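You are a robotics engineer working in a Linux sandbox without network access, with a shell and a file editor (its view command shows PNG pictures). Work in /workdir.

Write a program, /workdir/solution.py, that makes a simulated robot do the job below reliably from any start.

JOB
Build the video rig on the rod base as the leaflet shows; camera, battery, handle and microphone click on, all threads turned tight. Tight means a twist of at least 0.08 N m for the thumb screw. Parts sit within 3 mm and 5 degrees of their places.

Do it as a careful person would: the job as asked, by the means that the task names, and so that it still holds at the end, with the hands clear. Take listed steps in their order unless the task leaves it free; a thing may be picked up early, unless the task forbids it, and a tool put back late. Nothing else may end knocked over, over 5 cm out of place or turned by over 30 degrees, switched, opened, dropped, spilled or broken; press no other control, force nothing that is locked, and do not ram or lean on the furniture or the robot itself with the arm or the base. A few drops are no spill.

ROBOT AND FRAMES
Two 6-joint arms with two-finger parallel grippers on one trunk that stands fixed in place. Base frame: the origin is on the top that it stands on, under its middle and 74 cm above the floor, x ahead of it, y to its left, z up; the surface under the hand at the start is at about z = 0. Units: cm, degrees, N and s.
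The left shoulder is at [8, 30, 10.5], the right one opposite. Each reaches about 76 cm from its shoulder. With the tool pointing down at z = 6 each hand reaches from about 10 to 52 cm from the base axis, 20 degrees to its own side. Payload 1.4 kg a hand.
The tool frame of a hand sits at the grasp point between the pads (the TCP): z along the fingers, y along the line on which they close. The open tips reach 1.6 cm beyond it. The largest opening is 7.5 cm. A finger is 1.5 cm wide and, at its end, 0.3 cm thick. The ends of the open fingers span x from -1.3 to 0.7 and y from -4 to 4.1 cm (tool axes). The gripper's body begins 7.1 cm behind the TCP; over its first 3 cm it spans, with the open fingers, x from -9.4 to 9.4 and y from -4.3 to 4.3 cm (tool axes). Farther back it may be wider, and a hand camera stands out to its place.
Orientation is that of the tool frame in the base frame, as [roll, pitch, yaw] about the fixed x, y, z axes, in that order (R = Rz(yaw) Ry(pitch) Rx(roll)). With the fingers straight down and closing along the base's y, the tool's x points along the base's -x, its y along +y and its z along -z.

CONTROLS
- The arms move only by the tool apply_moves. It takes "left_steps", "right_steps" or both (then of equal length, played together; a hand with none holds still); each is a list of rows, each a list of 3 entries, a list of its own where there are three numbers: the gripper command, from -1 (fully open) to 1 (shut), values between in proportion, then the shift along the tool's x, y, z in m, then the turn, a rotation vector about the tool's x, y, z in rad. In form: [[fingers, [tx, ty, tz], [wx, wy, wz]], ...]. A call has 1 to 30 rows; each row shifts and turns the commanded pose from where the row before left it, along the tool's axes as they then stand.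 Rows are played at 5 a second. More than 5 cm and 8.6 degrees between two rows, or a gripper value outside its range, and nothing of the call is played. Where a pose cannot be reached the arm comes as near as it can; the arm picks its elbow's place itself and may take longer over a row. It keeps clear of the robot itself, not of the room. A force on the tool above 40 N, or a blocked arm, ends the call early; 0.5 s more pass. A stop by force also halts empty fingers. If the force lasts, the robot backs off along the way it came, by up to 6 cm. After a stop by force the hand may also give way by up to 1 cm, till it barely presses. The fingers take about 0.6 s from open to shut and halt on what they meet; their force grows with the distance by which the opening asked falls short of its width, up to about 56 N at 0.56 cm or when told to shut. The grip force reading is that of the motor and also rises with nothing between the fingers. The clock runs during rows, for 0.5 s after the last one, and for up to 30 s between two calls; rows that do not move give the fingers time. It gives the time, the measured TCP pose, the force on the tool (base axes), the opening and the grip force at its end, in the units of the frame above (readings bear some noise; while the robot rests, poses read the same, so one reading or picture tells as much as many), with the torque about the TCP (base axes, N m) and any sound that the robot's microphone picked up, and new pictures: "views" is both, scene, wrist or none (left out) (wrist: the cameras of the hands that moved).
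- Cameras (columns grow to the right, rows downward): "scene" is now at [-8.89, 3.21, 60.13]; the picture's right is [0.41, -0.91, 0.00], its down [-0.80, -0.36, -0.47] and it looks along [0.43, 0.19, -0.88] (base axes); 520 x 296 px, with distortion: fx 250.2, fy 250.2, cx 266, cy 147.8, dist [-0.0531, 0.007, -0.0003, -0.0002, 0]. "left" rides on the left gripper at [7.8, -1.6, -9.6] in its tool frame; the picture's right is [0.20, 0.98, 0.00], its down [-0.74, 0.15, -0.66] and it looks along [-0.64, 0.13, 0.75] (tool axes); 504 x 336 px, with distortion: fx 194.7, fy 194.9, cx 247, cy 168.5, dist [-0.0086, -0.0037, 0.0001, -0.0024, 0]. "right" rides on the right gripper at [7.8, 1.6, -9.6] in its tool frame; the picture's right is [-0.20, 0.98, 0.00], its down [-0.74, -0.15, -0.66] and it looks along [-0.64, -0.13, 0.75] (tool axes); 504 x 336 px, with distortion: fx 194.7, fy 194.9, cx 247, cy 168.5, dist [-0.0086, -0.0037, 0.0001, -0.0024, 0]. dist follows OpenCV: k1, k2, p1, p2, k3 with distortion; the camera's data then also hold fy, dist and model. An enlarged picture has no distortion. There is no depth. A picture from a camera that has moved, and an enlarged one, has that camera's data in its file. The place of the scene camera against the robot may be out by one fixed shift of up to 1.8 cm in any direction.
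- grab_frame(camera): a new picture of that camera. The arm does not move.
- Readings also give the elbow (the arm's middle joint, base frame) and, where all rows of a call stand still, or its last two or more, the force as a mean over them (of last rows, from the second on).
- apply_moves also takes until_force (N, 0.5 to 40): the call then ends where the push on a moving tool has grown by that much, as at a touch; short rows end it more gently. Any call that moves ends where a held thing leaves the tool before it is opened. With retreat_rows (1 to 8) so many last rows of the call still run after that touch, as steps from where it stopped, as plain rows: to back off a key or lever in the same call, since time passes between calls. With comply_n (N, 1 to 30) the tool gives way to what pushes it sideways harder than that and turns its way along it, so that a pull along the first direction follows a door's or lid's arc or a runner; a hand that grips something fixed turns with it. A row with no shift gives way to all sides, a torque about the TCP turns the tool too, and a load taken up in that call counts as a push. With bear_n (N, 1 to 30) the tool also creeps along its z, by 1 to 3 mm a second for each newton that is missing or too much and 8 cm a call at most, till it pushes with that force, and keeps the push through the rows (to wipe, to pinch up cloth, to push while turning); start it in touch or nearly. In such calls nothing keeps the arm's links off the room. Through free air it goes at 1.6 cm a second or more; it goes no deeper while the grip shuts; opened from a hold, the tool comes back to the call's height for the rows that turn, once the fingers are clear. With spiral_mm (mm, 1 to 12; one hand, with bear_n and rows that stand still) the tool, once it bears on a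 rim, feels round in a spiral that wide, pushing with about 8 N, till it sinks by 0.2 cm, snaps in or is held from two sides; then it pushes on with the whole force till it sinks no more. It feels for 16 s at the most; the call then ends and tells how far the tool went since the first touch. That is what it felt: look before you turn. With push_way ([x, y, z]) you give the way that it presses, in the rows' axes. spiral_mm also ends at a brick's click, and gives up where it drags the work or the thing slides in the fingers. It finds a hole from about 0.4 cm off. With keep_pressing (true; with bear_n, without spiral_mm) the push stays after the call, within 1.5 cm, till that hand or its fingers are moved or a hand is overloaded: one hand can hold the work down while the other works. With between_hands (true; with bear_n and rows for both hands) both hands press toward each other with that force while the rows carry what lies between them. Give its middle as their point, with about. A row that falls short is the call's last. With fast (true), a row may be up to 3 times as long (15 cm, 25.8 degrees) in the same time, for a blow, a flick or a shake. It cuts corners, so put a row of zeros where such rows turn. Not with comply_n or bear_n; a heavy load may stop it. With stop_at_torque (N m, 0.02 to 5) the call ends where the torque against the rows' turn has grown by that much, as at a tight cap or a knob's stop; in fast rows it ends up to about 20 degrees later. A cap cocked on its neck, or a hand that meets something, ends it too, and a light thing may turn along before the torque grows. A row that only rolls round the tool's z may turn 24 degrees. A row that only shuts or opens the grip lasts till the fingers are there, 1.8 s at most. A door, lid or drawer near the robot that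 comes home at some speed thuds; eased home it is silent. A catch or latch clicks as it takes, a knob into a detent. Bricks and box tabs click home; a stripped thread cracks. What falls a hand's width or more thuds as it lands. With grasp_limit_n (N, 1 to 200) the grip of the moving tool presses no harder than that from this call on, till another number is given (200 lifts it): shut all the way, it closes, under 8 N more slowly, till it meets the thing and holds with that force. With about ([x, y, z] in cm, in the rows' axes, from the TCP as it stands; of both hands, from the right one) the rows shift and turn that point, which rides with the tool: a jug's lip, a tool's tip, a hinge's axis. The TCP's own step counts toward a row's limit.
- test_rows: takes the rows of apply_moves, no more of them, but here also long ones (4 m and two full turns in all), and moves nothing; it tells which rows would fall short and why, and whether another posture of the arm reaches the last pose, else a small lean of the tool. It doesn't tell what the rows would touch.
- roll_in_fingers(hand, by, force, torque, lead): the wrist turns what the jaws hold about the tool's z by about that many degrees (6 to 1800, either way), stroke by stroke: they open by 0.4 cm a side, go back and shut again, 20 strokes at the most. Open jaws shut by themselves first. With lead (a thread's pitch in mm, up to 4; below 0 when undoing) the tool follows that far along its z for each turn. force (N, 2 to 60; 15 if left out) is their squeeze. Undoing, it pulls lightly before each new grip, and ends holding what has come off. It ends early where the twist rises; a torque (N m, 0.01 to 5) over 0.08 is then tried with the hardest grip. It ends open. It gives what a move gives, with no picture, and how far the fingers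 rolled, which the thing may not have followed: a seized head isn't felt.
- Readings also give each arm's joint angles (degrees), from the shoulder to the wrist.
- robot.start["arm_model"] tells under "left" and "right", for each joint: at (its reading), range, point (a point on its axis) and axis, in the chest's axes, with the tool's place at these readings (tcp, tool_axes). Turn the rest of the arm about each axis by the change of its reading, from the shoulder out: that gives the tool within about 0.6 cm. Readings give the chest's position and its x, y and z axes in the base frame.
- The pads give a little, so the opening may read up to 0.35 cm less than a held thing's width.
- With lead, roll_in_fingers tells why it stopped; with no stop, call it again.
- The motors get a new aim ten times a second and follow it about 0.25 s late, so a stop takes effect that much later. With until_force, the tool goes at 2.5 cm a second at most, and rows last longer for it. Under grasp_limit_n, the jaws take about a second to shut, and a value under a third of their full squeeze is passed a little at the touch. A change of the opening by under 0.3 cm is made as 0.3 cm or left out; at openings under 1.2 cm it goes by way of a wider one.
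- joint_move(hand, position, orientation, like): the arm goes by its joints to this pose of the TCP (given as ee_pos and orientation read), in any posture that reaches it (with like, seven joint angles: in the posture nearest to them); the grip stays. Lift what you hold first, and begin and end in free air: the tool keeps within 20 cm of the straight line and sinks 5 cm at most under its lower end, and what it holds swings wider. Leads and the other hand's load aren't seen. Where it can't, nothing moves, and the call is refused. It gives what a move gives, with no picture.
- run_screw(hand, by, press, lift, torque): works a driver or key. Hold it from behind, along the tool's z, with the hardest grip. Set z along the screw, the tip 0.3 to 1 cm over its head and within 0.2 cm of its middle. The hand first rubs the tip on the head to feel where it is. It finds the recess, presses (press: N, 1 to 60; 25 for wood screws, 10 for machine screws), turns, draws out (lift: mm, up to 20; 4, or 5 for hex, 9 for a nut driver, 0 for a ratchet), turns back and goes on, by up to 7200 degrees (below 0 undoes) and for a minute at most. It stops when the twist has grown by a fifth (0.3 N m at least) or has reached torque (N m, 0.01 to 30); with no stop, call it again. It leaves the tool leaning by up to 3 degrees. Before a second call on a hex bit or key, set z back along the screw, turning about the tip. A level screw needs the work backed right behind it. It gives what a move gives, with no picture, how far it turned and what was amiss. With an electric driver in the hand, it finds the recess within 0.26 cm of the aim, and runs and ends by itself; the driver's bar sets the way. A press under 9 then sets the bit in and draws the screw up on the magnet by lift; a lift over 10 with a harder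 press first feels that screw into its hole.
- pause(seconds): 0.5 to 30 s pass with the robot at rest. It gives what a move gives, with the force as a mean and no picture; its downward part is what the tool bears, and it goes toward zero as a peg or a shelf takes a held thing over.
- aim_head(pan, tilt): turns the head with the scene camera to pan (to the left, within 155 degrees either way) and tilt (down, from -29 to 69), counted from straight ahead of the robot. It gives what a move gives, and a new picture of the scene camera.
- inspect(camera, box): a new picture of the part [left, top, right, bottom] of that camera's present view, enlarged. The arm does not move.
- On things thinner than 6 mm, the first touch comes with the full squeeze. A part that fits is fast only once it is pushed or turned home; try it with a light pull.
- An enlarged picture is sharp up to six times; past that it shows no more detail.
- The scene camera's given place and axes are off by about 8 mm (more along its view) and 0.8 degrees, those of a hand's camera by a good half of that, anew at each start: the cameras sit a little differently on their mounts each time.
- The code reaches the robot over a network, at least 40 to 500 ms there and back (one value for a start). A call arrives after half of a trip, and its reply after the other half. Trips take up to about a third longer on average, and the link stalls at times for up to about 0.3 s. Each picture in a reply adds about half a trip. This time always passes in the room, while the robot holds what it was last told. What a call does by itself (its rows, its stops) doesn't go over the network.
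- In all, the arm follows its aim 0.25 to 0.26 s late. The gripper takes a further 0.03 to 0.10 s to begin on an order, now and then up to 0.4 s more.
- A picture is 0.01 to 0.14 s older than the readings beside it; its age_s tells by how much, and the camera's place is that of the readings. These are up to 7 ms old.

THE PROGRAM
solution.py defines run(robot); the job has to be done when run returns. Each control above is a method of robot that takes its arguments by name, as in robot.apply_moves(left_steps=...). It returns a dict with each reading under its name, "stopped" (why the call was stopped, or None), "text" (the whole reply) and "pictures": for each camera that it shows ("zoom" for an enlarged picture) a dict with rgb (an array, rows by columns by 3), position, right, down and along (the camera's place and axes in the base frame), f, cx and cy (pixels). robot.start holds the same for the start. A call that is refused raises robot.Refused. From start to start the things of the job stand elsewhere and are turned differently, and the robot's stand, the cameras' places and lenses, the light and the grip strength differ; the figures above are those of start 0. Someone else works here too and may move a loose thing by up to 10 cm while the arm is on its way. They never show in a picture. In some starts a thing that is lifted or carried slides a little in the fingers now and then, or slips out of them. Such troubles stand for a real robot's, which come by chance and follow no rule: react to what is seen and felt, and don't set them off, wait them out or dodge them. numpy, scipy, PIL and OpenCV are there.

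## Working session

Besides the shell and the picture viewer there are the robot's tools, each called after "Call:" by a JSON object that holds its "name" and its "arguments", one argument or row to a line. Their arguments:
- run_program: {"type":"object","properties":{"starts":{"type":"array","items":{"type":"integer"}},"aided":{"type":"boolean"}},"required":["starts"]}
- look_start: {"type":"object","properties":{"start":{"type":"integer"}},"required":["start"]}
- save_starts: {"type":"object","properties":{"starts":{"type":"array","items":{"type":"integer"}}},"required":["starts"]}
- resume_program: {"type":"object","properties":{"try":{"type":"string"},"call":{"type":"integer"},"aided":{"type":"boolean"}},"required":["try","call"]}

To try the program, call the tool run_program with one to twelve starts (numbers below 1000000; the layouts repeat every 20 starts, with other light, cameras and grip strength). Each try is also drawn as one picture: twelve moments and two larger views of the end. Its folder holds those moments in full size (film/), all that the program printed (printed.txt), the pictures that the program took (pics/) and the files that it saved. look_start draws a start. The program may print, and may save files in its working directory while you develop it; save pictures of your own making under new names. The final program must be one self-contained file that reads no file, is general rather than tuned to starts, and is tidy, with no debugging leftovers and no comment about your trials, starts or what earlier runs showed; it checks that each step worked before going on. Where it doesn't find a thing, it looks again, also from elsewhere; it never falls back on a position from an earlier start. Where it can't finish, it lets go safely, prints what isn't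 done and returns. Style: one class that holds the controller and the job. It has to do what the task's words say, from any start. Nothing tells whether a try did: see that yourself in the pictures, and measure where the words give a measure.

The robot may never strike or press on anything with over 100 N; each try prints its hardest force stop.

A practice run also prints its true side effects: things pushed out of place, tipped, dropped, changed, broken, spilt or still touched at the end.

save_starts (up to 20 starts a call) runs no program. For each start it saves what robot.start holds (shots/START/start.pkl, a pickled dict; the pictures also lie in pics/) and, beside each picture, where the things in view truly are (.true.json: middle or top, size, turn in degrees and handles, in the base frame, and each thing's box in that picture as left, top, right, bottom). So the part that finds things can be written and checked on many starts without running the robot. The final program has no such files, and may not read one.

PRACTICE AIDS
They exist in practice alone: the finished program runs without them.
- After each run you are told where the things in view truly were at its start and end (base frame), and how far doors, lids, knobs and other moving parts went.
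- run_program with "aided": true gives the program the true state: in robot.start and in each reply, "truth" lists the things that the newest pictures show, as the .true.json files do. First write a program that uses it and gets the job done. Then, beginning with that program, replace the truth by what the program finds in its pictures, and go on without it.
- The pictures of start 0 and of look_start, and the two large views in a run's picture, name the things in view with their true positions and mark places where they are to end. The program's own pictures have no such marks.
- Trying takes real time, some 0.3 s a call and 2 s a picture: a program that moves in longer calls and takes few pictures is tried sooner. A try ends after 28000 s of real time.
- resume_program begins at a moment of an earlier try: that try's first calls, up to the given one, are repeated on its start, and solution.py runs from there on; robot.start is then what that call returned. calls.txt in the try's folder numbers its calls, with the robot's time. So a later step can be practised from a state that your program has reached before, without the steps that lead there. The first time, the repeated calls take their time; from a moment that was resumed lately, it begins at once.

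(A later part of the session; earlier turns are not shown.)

```bash
cd /workdir; wc -l src/*.py; cat src/a_geo.py
```

```text
   483 src/a_geo.py
   181 src/b_arm.py
   277 src/c_parts.py
   450 src/d_belief.py
   215 src/e_move.py
   202 src/f_plan.py
   308 src/g_hands.py
   253 src/h_job.py
  2369 total
import contextlib
import itertools
from types import SimpleNamespace

import cv2
import numpy as np
from scipy.sparse import csr_matrix
from scipy.sparse.csgraph import dijkstra
from scipy.spatial import ConvexHull
from scipy.spatial.distance import cdist
from scipy.spatial.transform import Rotation

X, Y, Z = np.eye(3)

# Brightness, redness and blueness (logarithms, with the board as the reference), then their spreads.
PALETTE = {"board": (-0.05, 0.075, -0.19, 0.25, 0.04, 0.06), "table": (0.08, 0, -0.03, 0.08, 0.03, 0.04),
           "white": (0.25, 0, 0, 0.25, 0.04, 0.06), "steel": (-0.2, 0, 0, 0.45, 0.05, 0.07),
           "foam": (-0.7, 0, 0.02, 0.25, 0.05, 0.07),
           "dark": (-1.1, 0, -0.02, 0.4, 0.07, 0.1), "black": (-1.6, 0, 0, 0.5, 0.08, 0.1),
           "red": (-1, 1.05, -0.23, 0.5, 0.3, 0.15), "orange": (-0.5, 0.38, -0.8, 0.45, 0.12, 0.3),
           "green": (-0.8, -0.55, -0.35, 0.45, 0.2, 0.15), "blue": (-0.5, -0.41, 0.35, 0.4, 0.12, 0.12),
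           "brown": (-0.7, 0.35, -0.31, 0.35, 0.08, 0.1)}
COLOURS = list(PALETTE)
LOOK_ALIKES = [("white", "steel"), ("foam", "dark", "black", "steel"), ("red", "brown"), ("orange", "brown"),
               ("brown", "red", "orange"), ("green",), ("blue",)]


# ---------------------------------------------------------------- rigid motions

def unit(v):
    return v / (np.linalg.norm(v, axis=-1, keepdims=True) + 1e-12)


def turn(axis, angle):
    """Rotation matrices about a coordinate axis (0, 1 or 2), in radians."""
    angle = np.asarray(angle, float)
    i, j = (axis + 1) % 3, (axis + 2) % 3
    out = np.zeros(angle.shape + (3, 3))
    out[..., axis, axis] = 1
    out[..., i, i] = out[..., j, j] = np.cos(angle)
    out[..., j, i] = np.sin(angle)
    out[..., i, j] = -np.sin(angle)
    return out


def frame(position=(0, 0, 0), axes=np.eye(3)):
    position, axes = np.asarray(position, float), np.asarray(axes, float)
    out = np.zeros(np.broadcast_shapes(position.shape[:-1], axes.shape[:-2]) + (4, 4))
    out[..., :3, :3], out[..., :3, 3], out[..., 3, 3] = axes, position, 1
    return out


def inverse(pose):
    back = np.swapaxes(pose[..., :3, :3], -1, -2)
    return frame(-(back @ pose[..., :3, 3:])[..., 0], back)


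def carry(pose, points):
    """Points (n, 3) taken through one pose or a stack of poses."""
    return points @ np.swapaxes(pose[..., :3, :3], -1, -2) + pose[..., None, :3, 3]


def shifted(pose, by):
    return frame(pose[..., :3, 3] + by, pose[..., :3, :3])


def from_twist(twist):
    return frame(twist[..., :3], Rotation.from_rotvec(twist[..., 3:]).as_matrix())


def to_twist(pose):
    return np.concatenate([pose[..., :3, 3], Rotation.from_matrix(pose[..., :3, :3]).as_rotvec()], -1)


def apart(a, b):
    """The distance in cm and the angle in degrees between poses."""
    cosine = (np.sum(a[..., :3, :3] * b[..., :3, :3], (-1, -2)) - 1) / 2
    return np.linalg.norm(a[..., :3, 3] - b[..., :3, 3], axis=-1), np.degrees(np.arccos(np.clip(cosine, -1, 1)))


def adjoint(pose):
    out = np.zeros((6, 6))
    out[:3, :3] = out[3:, 3:] = pose[:3, :3]
    out[:3, 3:] = np.cross(pose[:3, 3], pose[:3, :3], axis=0)
    return out


def spread(shift, degrees):
    """Covariance of a pose from standard deviations in cm and degrees."""
    return np.diag(np.r_[np.broadcast_to(shift, 3), np.radians(np.broadcast_to(degrees, 3))] ** 2)


# ---------------------------------------------------------------- shapes

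def solid(points, colour, rounding=0.0, rings=()):
    """A convex solid, grown by a rounding radius, with the rims of its holes as rings."""
    points = np.asarray(points, float)
    hull = ConvexHull(points)
    normals = hull.equations[:, :3]
    edges = []
    for face, (corners, others) in enumerate(zip(hull.simplices, hull.neighbors)):
        for k, other in enumerate(others):
            bend = normals[face] @ normals[other]
            if other > face and bend < 0.9999:
                a, b = points[np.delete(corners, k)]
                edges.append((a, b, normals[face], normals[other], bend < 0.8 and rounding < 0.3, rounding))
    for ring, normal in rings:
        edges += [(a, b, normal, normal, True, 0.0) for a, b in zip(ring, np.roll(ring, -1, 0))]
    planes = hull.equations[np.unique(hull.equations.round(4) + 0.0, axis=0, return_index=True)[1]]
    middle = (points.min(0) + points.max(0)) / 2
    return SimpleNamespace(points=points, colour=colour, rounding=rounding, edges=edges,
                           faces=points[hull.simplices], face_normals=normals,
                           normals=planes[:, :3], offsets=rounding - planes[:, 3], middle=middle,
                           half=np.ptp(points, axis=0) / 2 + rounding,
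                           radius=np.linalg.norm(points - middle, axis=1).max() + rounding)


def corners(xs, ys, zs):
    return np.array(list(itertools.product(*[np.atleast_1d(s) for s in (xs, ys, zs)])), float)


def both(half, middle=0.0):
    return middle - half, middle + half


def box(xs, ys, zs, colour, rounding=0.0, rings=()):
    inner = [(low + rounding, high - rounding) for low, high in (xs, ys, zs)]
    return solid(corners(*inner), colour, rounding, rings)


def circle(middle, radius, axis, sides=24):
    angle = (np.arange(sides) + 0.5) * 2 * np.pi / sides
    u, v = np.eye(3)[(axis + 1) % 3], np.eye(3)[(axis + 2) % 3]
    return np.asarray(middle) + 1.003 * radius * (np.outer(np.cos(angle), u) + np.outer(np.sin(angle), v))


def drum(axis, profile, colour, middle=(0, 0, 0), rings=()):
    """A solid of revolution from (place along the axis, radius) pairs."""
    points = [circle(np.array(middle) + along * np.eye(3)[axis], radius, axis) for along, radius in profile]
    return solid(np.vstack(points), colour, 0.0, rings)


def rectangle(xs, ys, z):
    return corners(xs, ys, z)[[0, 1, 3, 2]]


def foot(half_x, ys, top, colour, depth=0.6, chamfer=0.3):
    """The chamfered plug under a part that clicks on."""
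    tip = corners(both(half_x - chamfer), (ys[0] + chamfer, ys[1] - chamfer), top - depth)
    return solid(np.vstack([corners(both(half_x), ys, (top - depth + chamfer, top)), tip]), colour)


def shape(solids, step=0.25):
    """Solids joined to one rigid shape, with their edges cut into short pieces."""
    rows = []
    for owner, part in enumerate(solids):
        for a, b, left, right, crease, rounding in part.edges:
            length = np.linalg.norm(b - a)
            count = max(1, round(length / max(step, length / 60)))
            for share in (np.arange(count) + 0.5) / count:
                rows.append(np.r_[a + share * (b - a), (b - a) / length, left, right,
                                  crease, rounding, length / count, owner])
    rows = np.array(rows)
    points = np.vstack([part.points for part in solids])
    middle = (points.min(0) + points.max(0)) / 2
    return SimpleNamespace(solids=solids, points=points, middle=middle, skin=skin(solids), templates={},
                           radius=max(np.linalg.norm(s.points - middle, axis=1).max() + s.rounding for s in solids),
                           at=rows[:, :3], along=rows[:, 3:6], left=rows[:, 6:9], right=rows[:, 9:12],
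                           crease=rows[:, 12] > 0, rounding=rows[:, 13], length=rows[:, 14],
                           owner=rows[:, 15].astype(int))


def skin(solids, count=500):
    """Points spread over the surface of solids, with their normals and colours."""
    faces = np.vstack([part.faces + part.rounding * part.face_normals[:, None] for part in solids])
    normals = np.vstack([part.face_normals for part in solids])
    owner = np.concatenate([np.full(len(part.faces), k) for k, part in enumerate(solids)])
    area = np.linalg.norm(np.cross(faces[:, 1] - faces[:, 0], faces[:, 2] - faces[:, 0]), axis=1)
    weight = np.cumsum(area / np.sqrt(np.bincount(owner, area))[owner])
    face = np.searchsorted(weight, (np.arange(count) + 0.5) / count * weight[-1])
    mix = np.random.default_rng(0).dirichlet(np.ones(3), count)
    return SimpleNamespace(at=np.einsum("ij,ijk->ik", mix, faces[face]), normal=normals[face], owner=owner[face],
                           colour=np.array([COLOURS.index(part.colour) for part in solids])[owner[face]])


def facing(model, eye):
    """The surface points of a model that show well from the eye."""
    spots = select(model.skin, np.sum(unit(eye - model.skin.at) * model.skin.normal, 1) > 0.35)
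    return select(spots, ~hidden(model, eye, spots.at, spots.owner, 0.0))


def hidden(model, eye, points, owner=None, margin=-0.03):
    """Which points the model hides from the eye, all in the model's frame."""
    out = np.zeros(len(points), bool)
    rays = points - eye
    reach = np.linalg.norm(rays, axis=1)
    for index, part in enumerate(model.solids):
        to_middle = part.middle - eye
        ahead = np.clip(rays @ to_middle / reach, 0, reach)
        near = to_middle @ to_middle - 2 * ahead * (rays @ to_middle) / reach + ahead ** 2
        near = (near < (part.radius + margin) ** 2) & ~out
        if owner is not None:
            near &= owner != index
        if not near.any():
            continue
        slope = rays[near] @ part.normals.T
        slope[np.abs(slope) < 1e-9] = 1e-9
        cross = (part.offsets + margin - part.normals @ eye) / slope
        enter = np.where(slope < 0, cross, 0).max(1)
        out[near] = enter < np.where(slope > 0, cross, 1).min(1).clip(max=1)
    return out


def gaps(model, points, radii, cap):
    """The room between balls and a model, in the model's frame, up to a cap."""
    out = np.full(len(points), float(cap))
    for part in model.solids:
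        room = np.linalg.norm(np.maximum(np.abs(points - part.middle) - part.half, 0), axis=1) - radii
        near = np.flatnonzero(room < cap)
        sunk = (points[near] @ part.normals.T - part.offsets).max(1)
        out[near] = np.minimum(out[near], np.where(sunk > 0, np.maximum(room[near], sunk - radii[near]),
                                                   sunk - radii[near]))
    return out


def outline(model, eye):
    """The edge pieces of a model that show from the eye: points, directions and outward sides."""
    to_eye = eye - model.at
    left = np.einsum("ij,ij->i", to_eye, model.left) > model.rounding
    right = np.einsum("ij,ij->i", to_eye, model.right) > model.rounding
    rim = left != right
    keep = np.flatnonzero(rim | (model.crease & left))
    rim, mean = rim[keep], unit(model.left[keep] + model.right[keep])
    side = unit(np.cross(model.along[keep], to_eye[keep]))
    side *= np.where(np.einsum("ij,ij->i", side, mean) < 0, -1, 1)[:, None]
    points = model.at[keep] + model.rounding[keep, None] * np.where(rim[:, None], side, mean)
    seen = ~hidden(model, eye, points, model.owner[keep])
    keep = keep[seen]
    return SimpleNamespace(at=points[seen], along=model.along[keep], side=side[seen], rim=rim[seen],
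                           length=model.length[keep], owner=model.owner[keep])


def select(record, keep):
    return SimpleNamespace(**{key: value[keep] for key, value in vars(record).items()})


# ---------------------------------------------------------------- pictures

def make_view(picture):
    """A picture without lens distortion, with its camera's given pose."""
    rgb, f = np.asarray(picture["rgb"], np.uint8), float(picture["f"])
    centre = np.array([picture["cx"], picture["cy"]], float) - 0.5
    if picture.get("dist") is not None:
        lens = np.array([[f, 0, centre[0]], [0, picture.get("fy", f), centre[1]], [0, 0, 1]])
        plain = np.array([[f, 0, centre[0]], [0, f, centre[1]], [0, 0, 1]])
        grid = cv2.initUndistortRectifyMap(lens, np.asarray(picture["dist"], float), None, plain,
                                           rgb.shape[1::-1], cv2.CV_32FC1)
        rgb = cv2.remap(rgb, *grid, cv2.INTER_CUBIC, borderMode=cv2.BORDER_REPLICATE)
    axes = np.array([picture["right"], picture["down"], picture["along"]], float).T
    return SimpleNamespace(image=rgb.astype(np.float32), f=f, centre=centre, size=np.array(rgb.shape[1::-1]),
                           given=frame(picture["position"], Rotation.from_matrix(axes).as_matrix()),
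                           edge_maps=None, colours=None)


def project(view, points):
    return view.centre + view.f * points[..., :2] / np.maximum(points[..., 2:], 0.5)


def in_picture(view, pixels, border=3):
    return np.all((pixels > border) & (pixels < view.size - 1 - border), -1)


def edge_maps(view):
    """For eight edge directions, each pixel's distance to the nearest such edge."""
    if view.edge_maps is None:
        soft = cv2.GaussianBlur(np.log(view.image + 25), (0, 0), 1.0)
        dx, dy = (cv2.Sobel(soft, cv2.CV_32F, *order) / 8 for order in ((1, 0), (0, 1)))
        best = (dx ** 2 + dy ** 2).argmax(2)[..., None]
        dx, dy = (np.take_along_axis(d, best, 2)[..., 0] for d in (dx, dy))
        edges = cv2.Canny((dx * 1000).astype(np.int16), (dy * 1000).astype(np.int16), 22, 45, L2gradient=True) > 0
        angle = np.arctan2(dy, dx) * 8 / np.pi
        view.edge_maps = np.stack([cv2.distanceTransform(
            np.uint8(~(edges & (np.abs((angle - k + 4) % 8 - 4) < 1))), cv2.DIST_L2, 3) for k in range(8)])
    return view.edge_maps


def pieces_in_view(view, model, pose, blocked=None, most=400):
    """Visible edge pieces of a model at a pose in the camera's frame, evenly thinned."""
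    pieces = outline(model, inverse(pose)[:3, 3])
    points = carry(pose, pieces.at)
    pieces.pixel = project(view, points)
    run = project(view, points + 0.01 * pieces.along @ pose[:3, :3].T) - pieces.pixel
    out = project(view, points + 0.01 * pieces.side @ pose[:3, :3].T) - pieces.pixel
    normal = unit(run[:, ::-1] * [1, -1])
    pieces.normal = normal * np.where(np.sum(normal * out, 1) < 0, -1, 1)[:, None]
    pieces.span = np.linalg.norm(run, axis=1) * 100 * pieces.length
    pieces.depth = points[:, 2]
    pieces.shiny = pieces.rim & np.array([part.colour == "steel" for part in model.solids])[pieces.owner]
    keep = in_picture(view, pieces.pixel) & (pieces.depth > 3)
    if blocked is not None and keep.any():
        keep[keep] = ~blocked(points[keep])
    pieces = select(pieces, keep)
    if len(pieces.span):
        total = np.cumsum(pieces.span)
        marks = np.arange(total[0] / 2, total[-1], max(3, total[-1] / most))
        pieces = select(pieces, np.unique(np.searchsorted(total, marks)))
        pieces.span = np.full(len(pieces.at), total[-1] / len(pieces.at))
    return pieces


def edge_candidates(view, pieces, reach):
    """Places and contrasts of the edges met along each piece's normal; on steel, a highlight's rim counts little."""
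    steps = np.arange(-reach - 2, reach + 2.5, 1.0)
    along = pieces.normal[:, ::-1] * [1, -1]
    profile = 0
    for aside in (-2, -1, 0, 1, 2):
        at = (pieces.pixel + aside * along)[:, None] + steps[:, None] * pieces.normal[:, None]
        profile = profile + cv2.remap(view.image, at.astype(np.float32), None, cv2.INTER_LINEAR,
                                      borderMode=cv2.BORDER_REPLICATE) / 5
    change, level = profile[:, 2:] - profile[:, :-2], profile[:, 2:] + profile[:, :-2] + 50
    light = level * change.sum(2, keepdims=True) / level.sum(2, keepdims=True)
    change = np.where(pieces.shiny[:, None, None], 4 * (change - light) + np.maximum(light, 0.45 * light), change)
    slope = np.linalg.norm(change, axis=2)
    contrast = np.linalg.norm(change / level, axis=2)[:, 1:-1]
    before, here, after = slope[:, :-2], slope[:, 1:-1], slope[:, 2:]
    peak = (here > before) & (here >= after)
    place = steps[2:-2] + np.where(peak, 0.5 * (after - before) / np.maximum(2 * here - before - after, 1e-6), 0)
    return place, peak * np.clip((contrast - 0.025) / 0.15, 0, 1)


def pixel_rates(view, pose, pieces):
    """How far each piece moves along its normal for a twist of the model in its own frame."""
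    points = carry(pose, pieces.at)
    slant = np.sum(pieces.normal * points[:, :2], 1) / points[:, 2]
    rate = (np.c_[pieces.normal, -slant] * (view.f / points[:, 2:])) @ pose[:3, :3]
    return np.c_[rate, np.cross(pieces.at, rate)]


def coarse_search(view, pieces, pose, cov, rng):
    """The twist, drawn from the prior, that best lays the pieces on the picture's edges."""
    pieces = select(pieces, np.linspace(0, len(pieces.at) - 1, min(120, len(pieces.at))).astype(int))
    maps = edge_maps(view)
    kind = np.round(np.arctan2(pieces.normal[:, 1], pieces.normal[:, 0]) * 8 / np.pi).astype(int) % 8
    values, vectors = np.linalg.eigh(cov)
    root = vectors * np.sqrt(values.clip(0))
    rates = pixel_rates(view, pose, pieces) @ root
    width = np.sqrt(np.mean(np.sum(rates ** 2, 1)))
    draws = np.vstack([np.zeros(6), 1.3 * rng.standard_normal((1500, 6))])
    for scale in (0.35, 0.22, 0.13, 0.08, 0.05):
        pixels = project(view, carry(pose @ from_twist(draws @ root.T), pieces.at))
        column, row = np.moveaxis(np.clip(pixels + 0.5, 0, view.size - 1).astype(int), -1, 0)
        blur = max(1.5, scale * width)
        score = np.mean(1 / (1 + (maps[kind, row, column] / blur) ** 2), 1) - 0.004 * np.sum(draws ** 2, 1)
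        best = draws[np.argsort(-score)[:25]]
        draws = np.vstack([best, np.repeat(best, 24, 0) + 1.3 * scale * rng.standard_normal((600, 6))])
    return root @ best[0]


def track(view, model, pose, cov, rng, blocked=None):
    """Fit a model to a picture from a prior pose in the camera's frame, with random draws around it if rng is given.

    Gives the pose, the picture's information about it, and the share of edges that were found.
    """
    pieces = pieces_in_view(view, model, pose, blocked)
    if len(pieces.at) < 12:
        return None
    rates = pixel_rates(view, pose, pieces)
    width = np.sqrt(np.mean(np.sum(rates @ cov * rates, 1)))
    twist = coarse_search(view, pieces, pose, cov, rng) if rng and width > 2.5 else np.zeros(6)
    prior = np.linalg.inv(cov + 1e-10 * np.eye(6))
    for blurs in ((np.clip(0.25 * width, 3, 6), 3, 2.2), (2.2, 1.5, 1.1), (1.1, 0.8, 0.8)):
        now = pose @ from_twist(twist)
        pieces = pieces_in_view(view, model, now, blocked)
        if len(pieces.at) < 12:
            return None
        place, contrast = edge_candidates(view, pieces, int(2.5 * blurs[0]) + 3)
        rates = pixel_rates(view, now, pieces)
        slack = 0.02 * view.f / pieces.depth
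        noise = (0.4 ** 2 + slack ** 2) * max(1.0, len(slack) / 25)
        step = np.zeros(6)
        for blur in np.repeat(blurs, 2):
            miss = place - (rates @ step)[:, None]
            chance = contrast * np.exp(-0.5 * miss ** 2 / (blur ** 2 + slack ** 2)[:, None])
            total = chance.sum(1)
            found = total / (total + 0.12)
            error = np.sum(chance * place, 1) / (total + 1e-9)
            weighted = rates.T * (found / noise)
            info, pull = weighted @ rates, weighted @ error
            step = np.linalg.solve(info + prior, pull - prior @ twist)
        twist = to_twist(from_twist(twist) @ from_twist(step))
    return SimpleNamespace(pose=pose @ from_twist(twist), twist=twist, info=info, pull=pull - info @ step,
                           share=float(np.mean(found) / 0.85), count=len(found),
                           support=float(np.sum((found - 0.4) * pieces.span * np.where(pieces.rim, 1, 0.3))),
                           surprise=float(twist @ prior @ twist), pieces=pieces, found=found)


def colour_maps(view):
    """For each colour of the palette, how well each pixel matches it."""
    if view.colours is None:
        level = np.log(cv2.GaussianBlur(view.image, (0, 0), 0.7) / view.board + 0.06) - np.log(1.06)
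        level = np.stack([level.mean(2), level[..., 0] - level[..., 1] + 0.075, level[..., 2] - level[..., 1] - 0.19])
        table = np.float32(list(PALETTE.values()))[..., None, None]
        near = np.stack([(1 + np.sum(((level - row[:3]) / row[3:]) ** 2, 0) / 6) ** -3 for row in table])
        behind = near[0] + 0.04 + np.multiply.outer(np.float32([2 * (name != "white") for name in PALETTE]), near[1])
        view.colours = np.ascontiguousarray(near / (near + behind), np.float32)
    return view.colours


def look_up(view, maps, kinds, points):
    column, row = np.moveaxis(np.clip(project(view, points) + 0.5, 0, view.size - 1).astype(int), -1, 0)
    return maps[kinds, row, column]


def colour_match(view, model, pose, blocked=None):
    """How well the picture shows the model's colours at a pose in the camera's frame."""
    spots = facing(model, inverse(pose)[:3, 3])
    points = carry(pose, spots.at)
    keep = in_picture(view, project(view, points))
    if blocked is not None and keep.any():
        keep[keep] = ~blocked(points[keep])
    return float(look_up(view, colour_maps(view), spots.colour[keep], points[keep]).mean()) if keep.any() else 0.0


def thinned(record, count, weight=None):
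    total = np.cumsum(np.ones(len(record.at)) if weight is None else weight)
    return select(record, np.searchsorted(total, (np.arange(count) + 0.5) / count * total[-1]))


def template(model, eye):
    """Some edge pieces and surface points that show from about this eye."""
    key = tuple(np.round(8 * unit(eye - model.middle))) + (round(2 * np.log(np.linalg.norm(eye - model.middle))),)
    if key not in model.templates:
        pieces = outline(model, eye)
        model.templates[key] = thinned(pieces, 60, pieces.length), thinned(facing(model, eye), 50)
    return model.templates[key]


def lowest(model, axes):
    return min((part.points @ axes[2]).min() - part.rounding for part in model.solids)


def guesses(view, camera, model, key, rests, spots, floor, count):
    """The best resting poses of a model whose key solid lies over one of the spots (n, 2).

    camera is the camera's pose and floor gives the height of the surface under spots.
    """
    back, edges, colours = inverse(camera), edge_maps(view), colour_maps(view)
    anchor, found = model.solids[key].middle, []
    for down in rests:
        tipped = Rotation.align_vectors([-Z], [down])[0].as_matrix()
        places = np.c_[spots, floor(spots) + anchor @ tipped[2] - lowest(model, tipped)]
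        seen = carry(back, places)
        near = cv2.dilate(colours[COLOURS.index(model.solids[key].colour)], np.ones((3, 3)),
                          iterations=max(1, int(0.3 * view.f / np.median(seen[:, 2]))))
        likely = look_up(view, near[None], 0, seen) > 0.65
        places = places[likely & in_picture(view, project(view, seen))]
        cells = np.unique(np.floor(places[:, :2] / 10), axis=0, return_inverse=True)[1].ravel()
        for cell in np.unique(cells):
            here = places[cells == cell]
            middle, seen = here.mean(0), carry(back, here)[:, None]
            blur = max(1.5, 0.25 * view.f / seen[:, 0, 2].mean())
            for yaw in np.linspace(0, 2 * np.pi, int(np.clip(7 * model.radius, 20, 48)), endpoint=False):
                axes = turn(2, yaw) @ tipped
                pieces, patches = template(model, anchor + (camera[:3, 3] - middle) @ axes)
                into = (back[:3, :3] @ axes).T
                points = (pieces.at - anchor) @ into
                run = np.subtract(*project(view, seen.mean(0) + [points + 0.01 * pieces.along @ into, points]))
                kinds = np.round(np.arctan2(run[:, 0], -run[:, 1]) * 8 / np.pi).astype(int) % 8
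                score = (np.mean(1 / (1 + (look_up(view, edges, kinds, seen + points) / blur) ** 2), 1)
                         * look_up(view, colours, patches.colour, seen + (patches.at - anchor) @ into).mean(1))
                found.append((score.max(), frame(here[score.argmax()] - axes @ anchor, axes)))
    best = []
    for score, pose in sorted(found, key=lambda entry: -entry[0]):
        if len(best) < count and all(np.linalg.norm(carry(pose, model.points) - carry(other, model.points), axis=1).max()
                                     > 0.5 * model.radius for _, other in best):
            best.append((score, pose))
    return best


def about_middle(model, pose, shift, degrees):
    """Covariance of a model's own twist from spreads along and about the world's axes at its middle."""
    change = adjoint(frame(model.middle, pose[:3, :3].T))
    return change @ spread(shift, degrees) @ change.T
```

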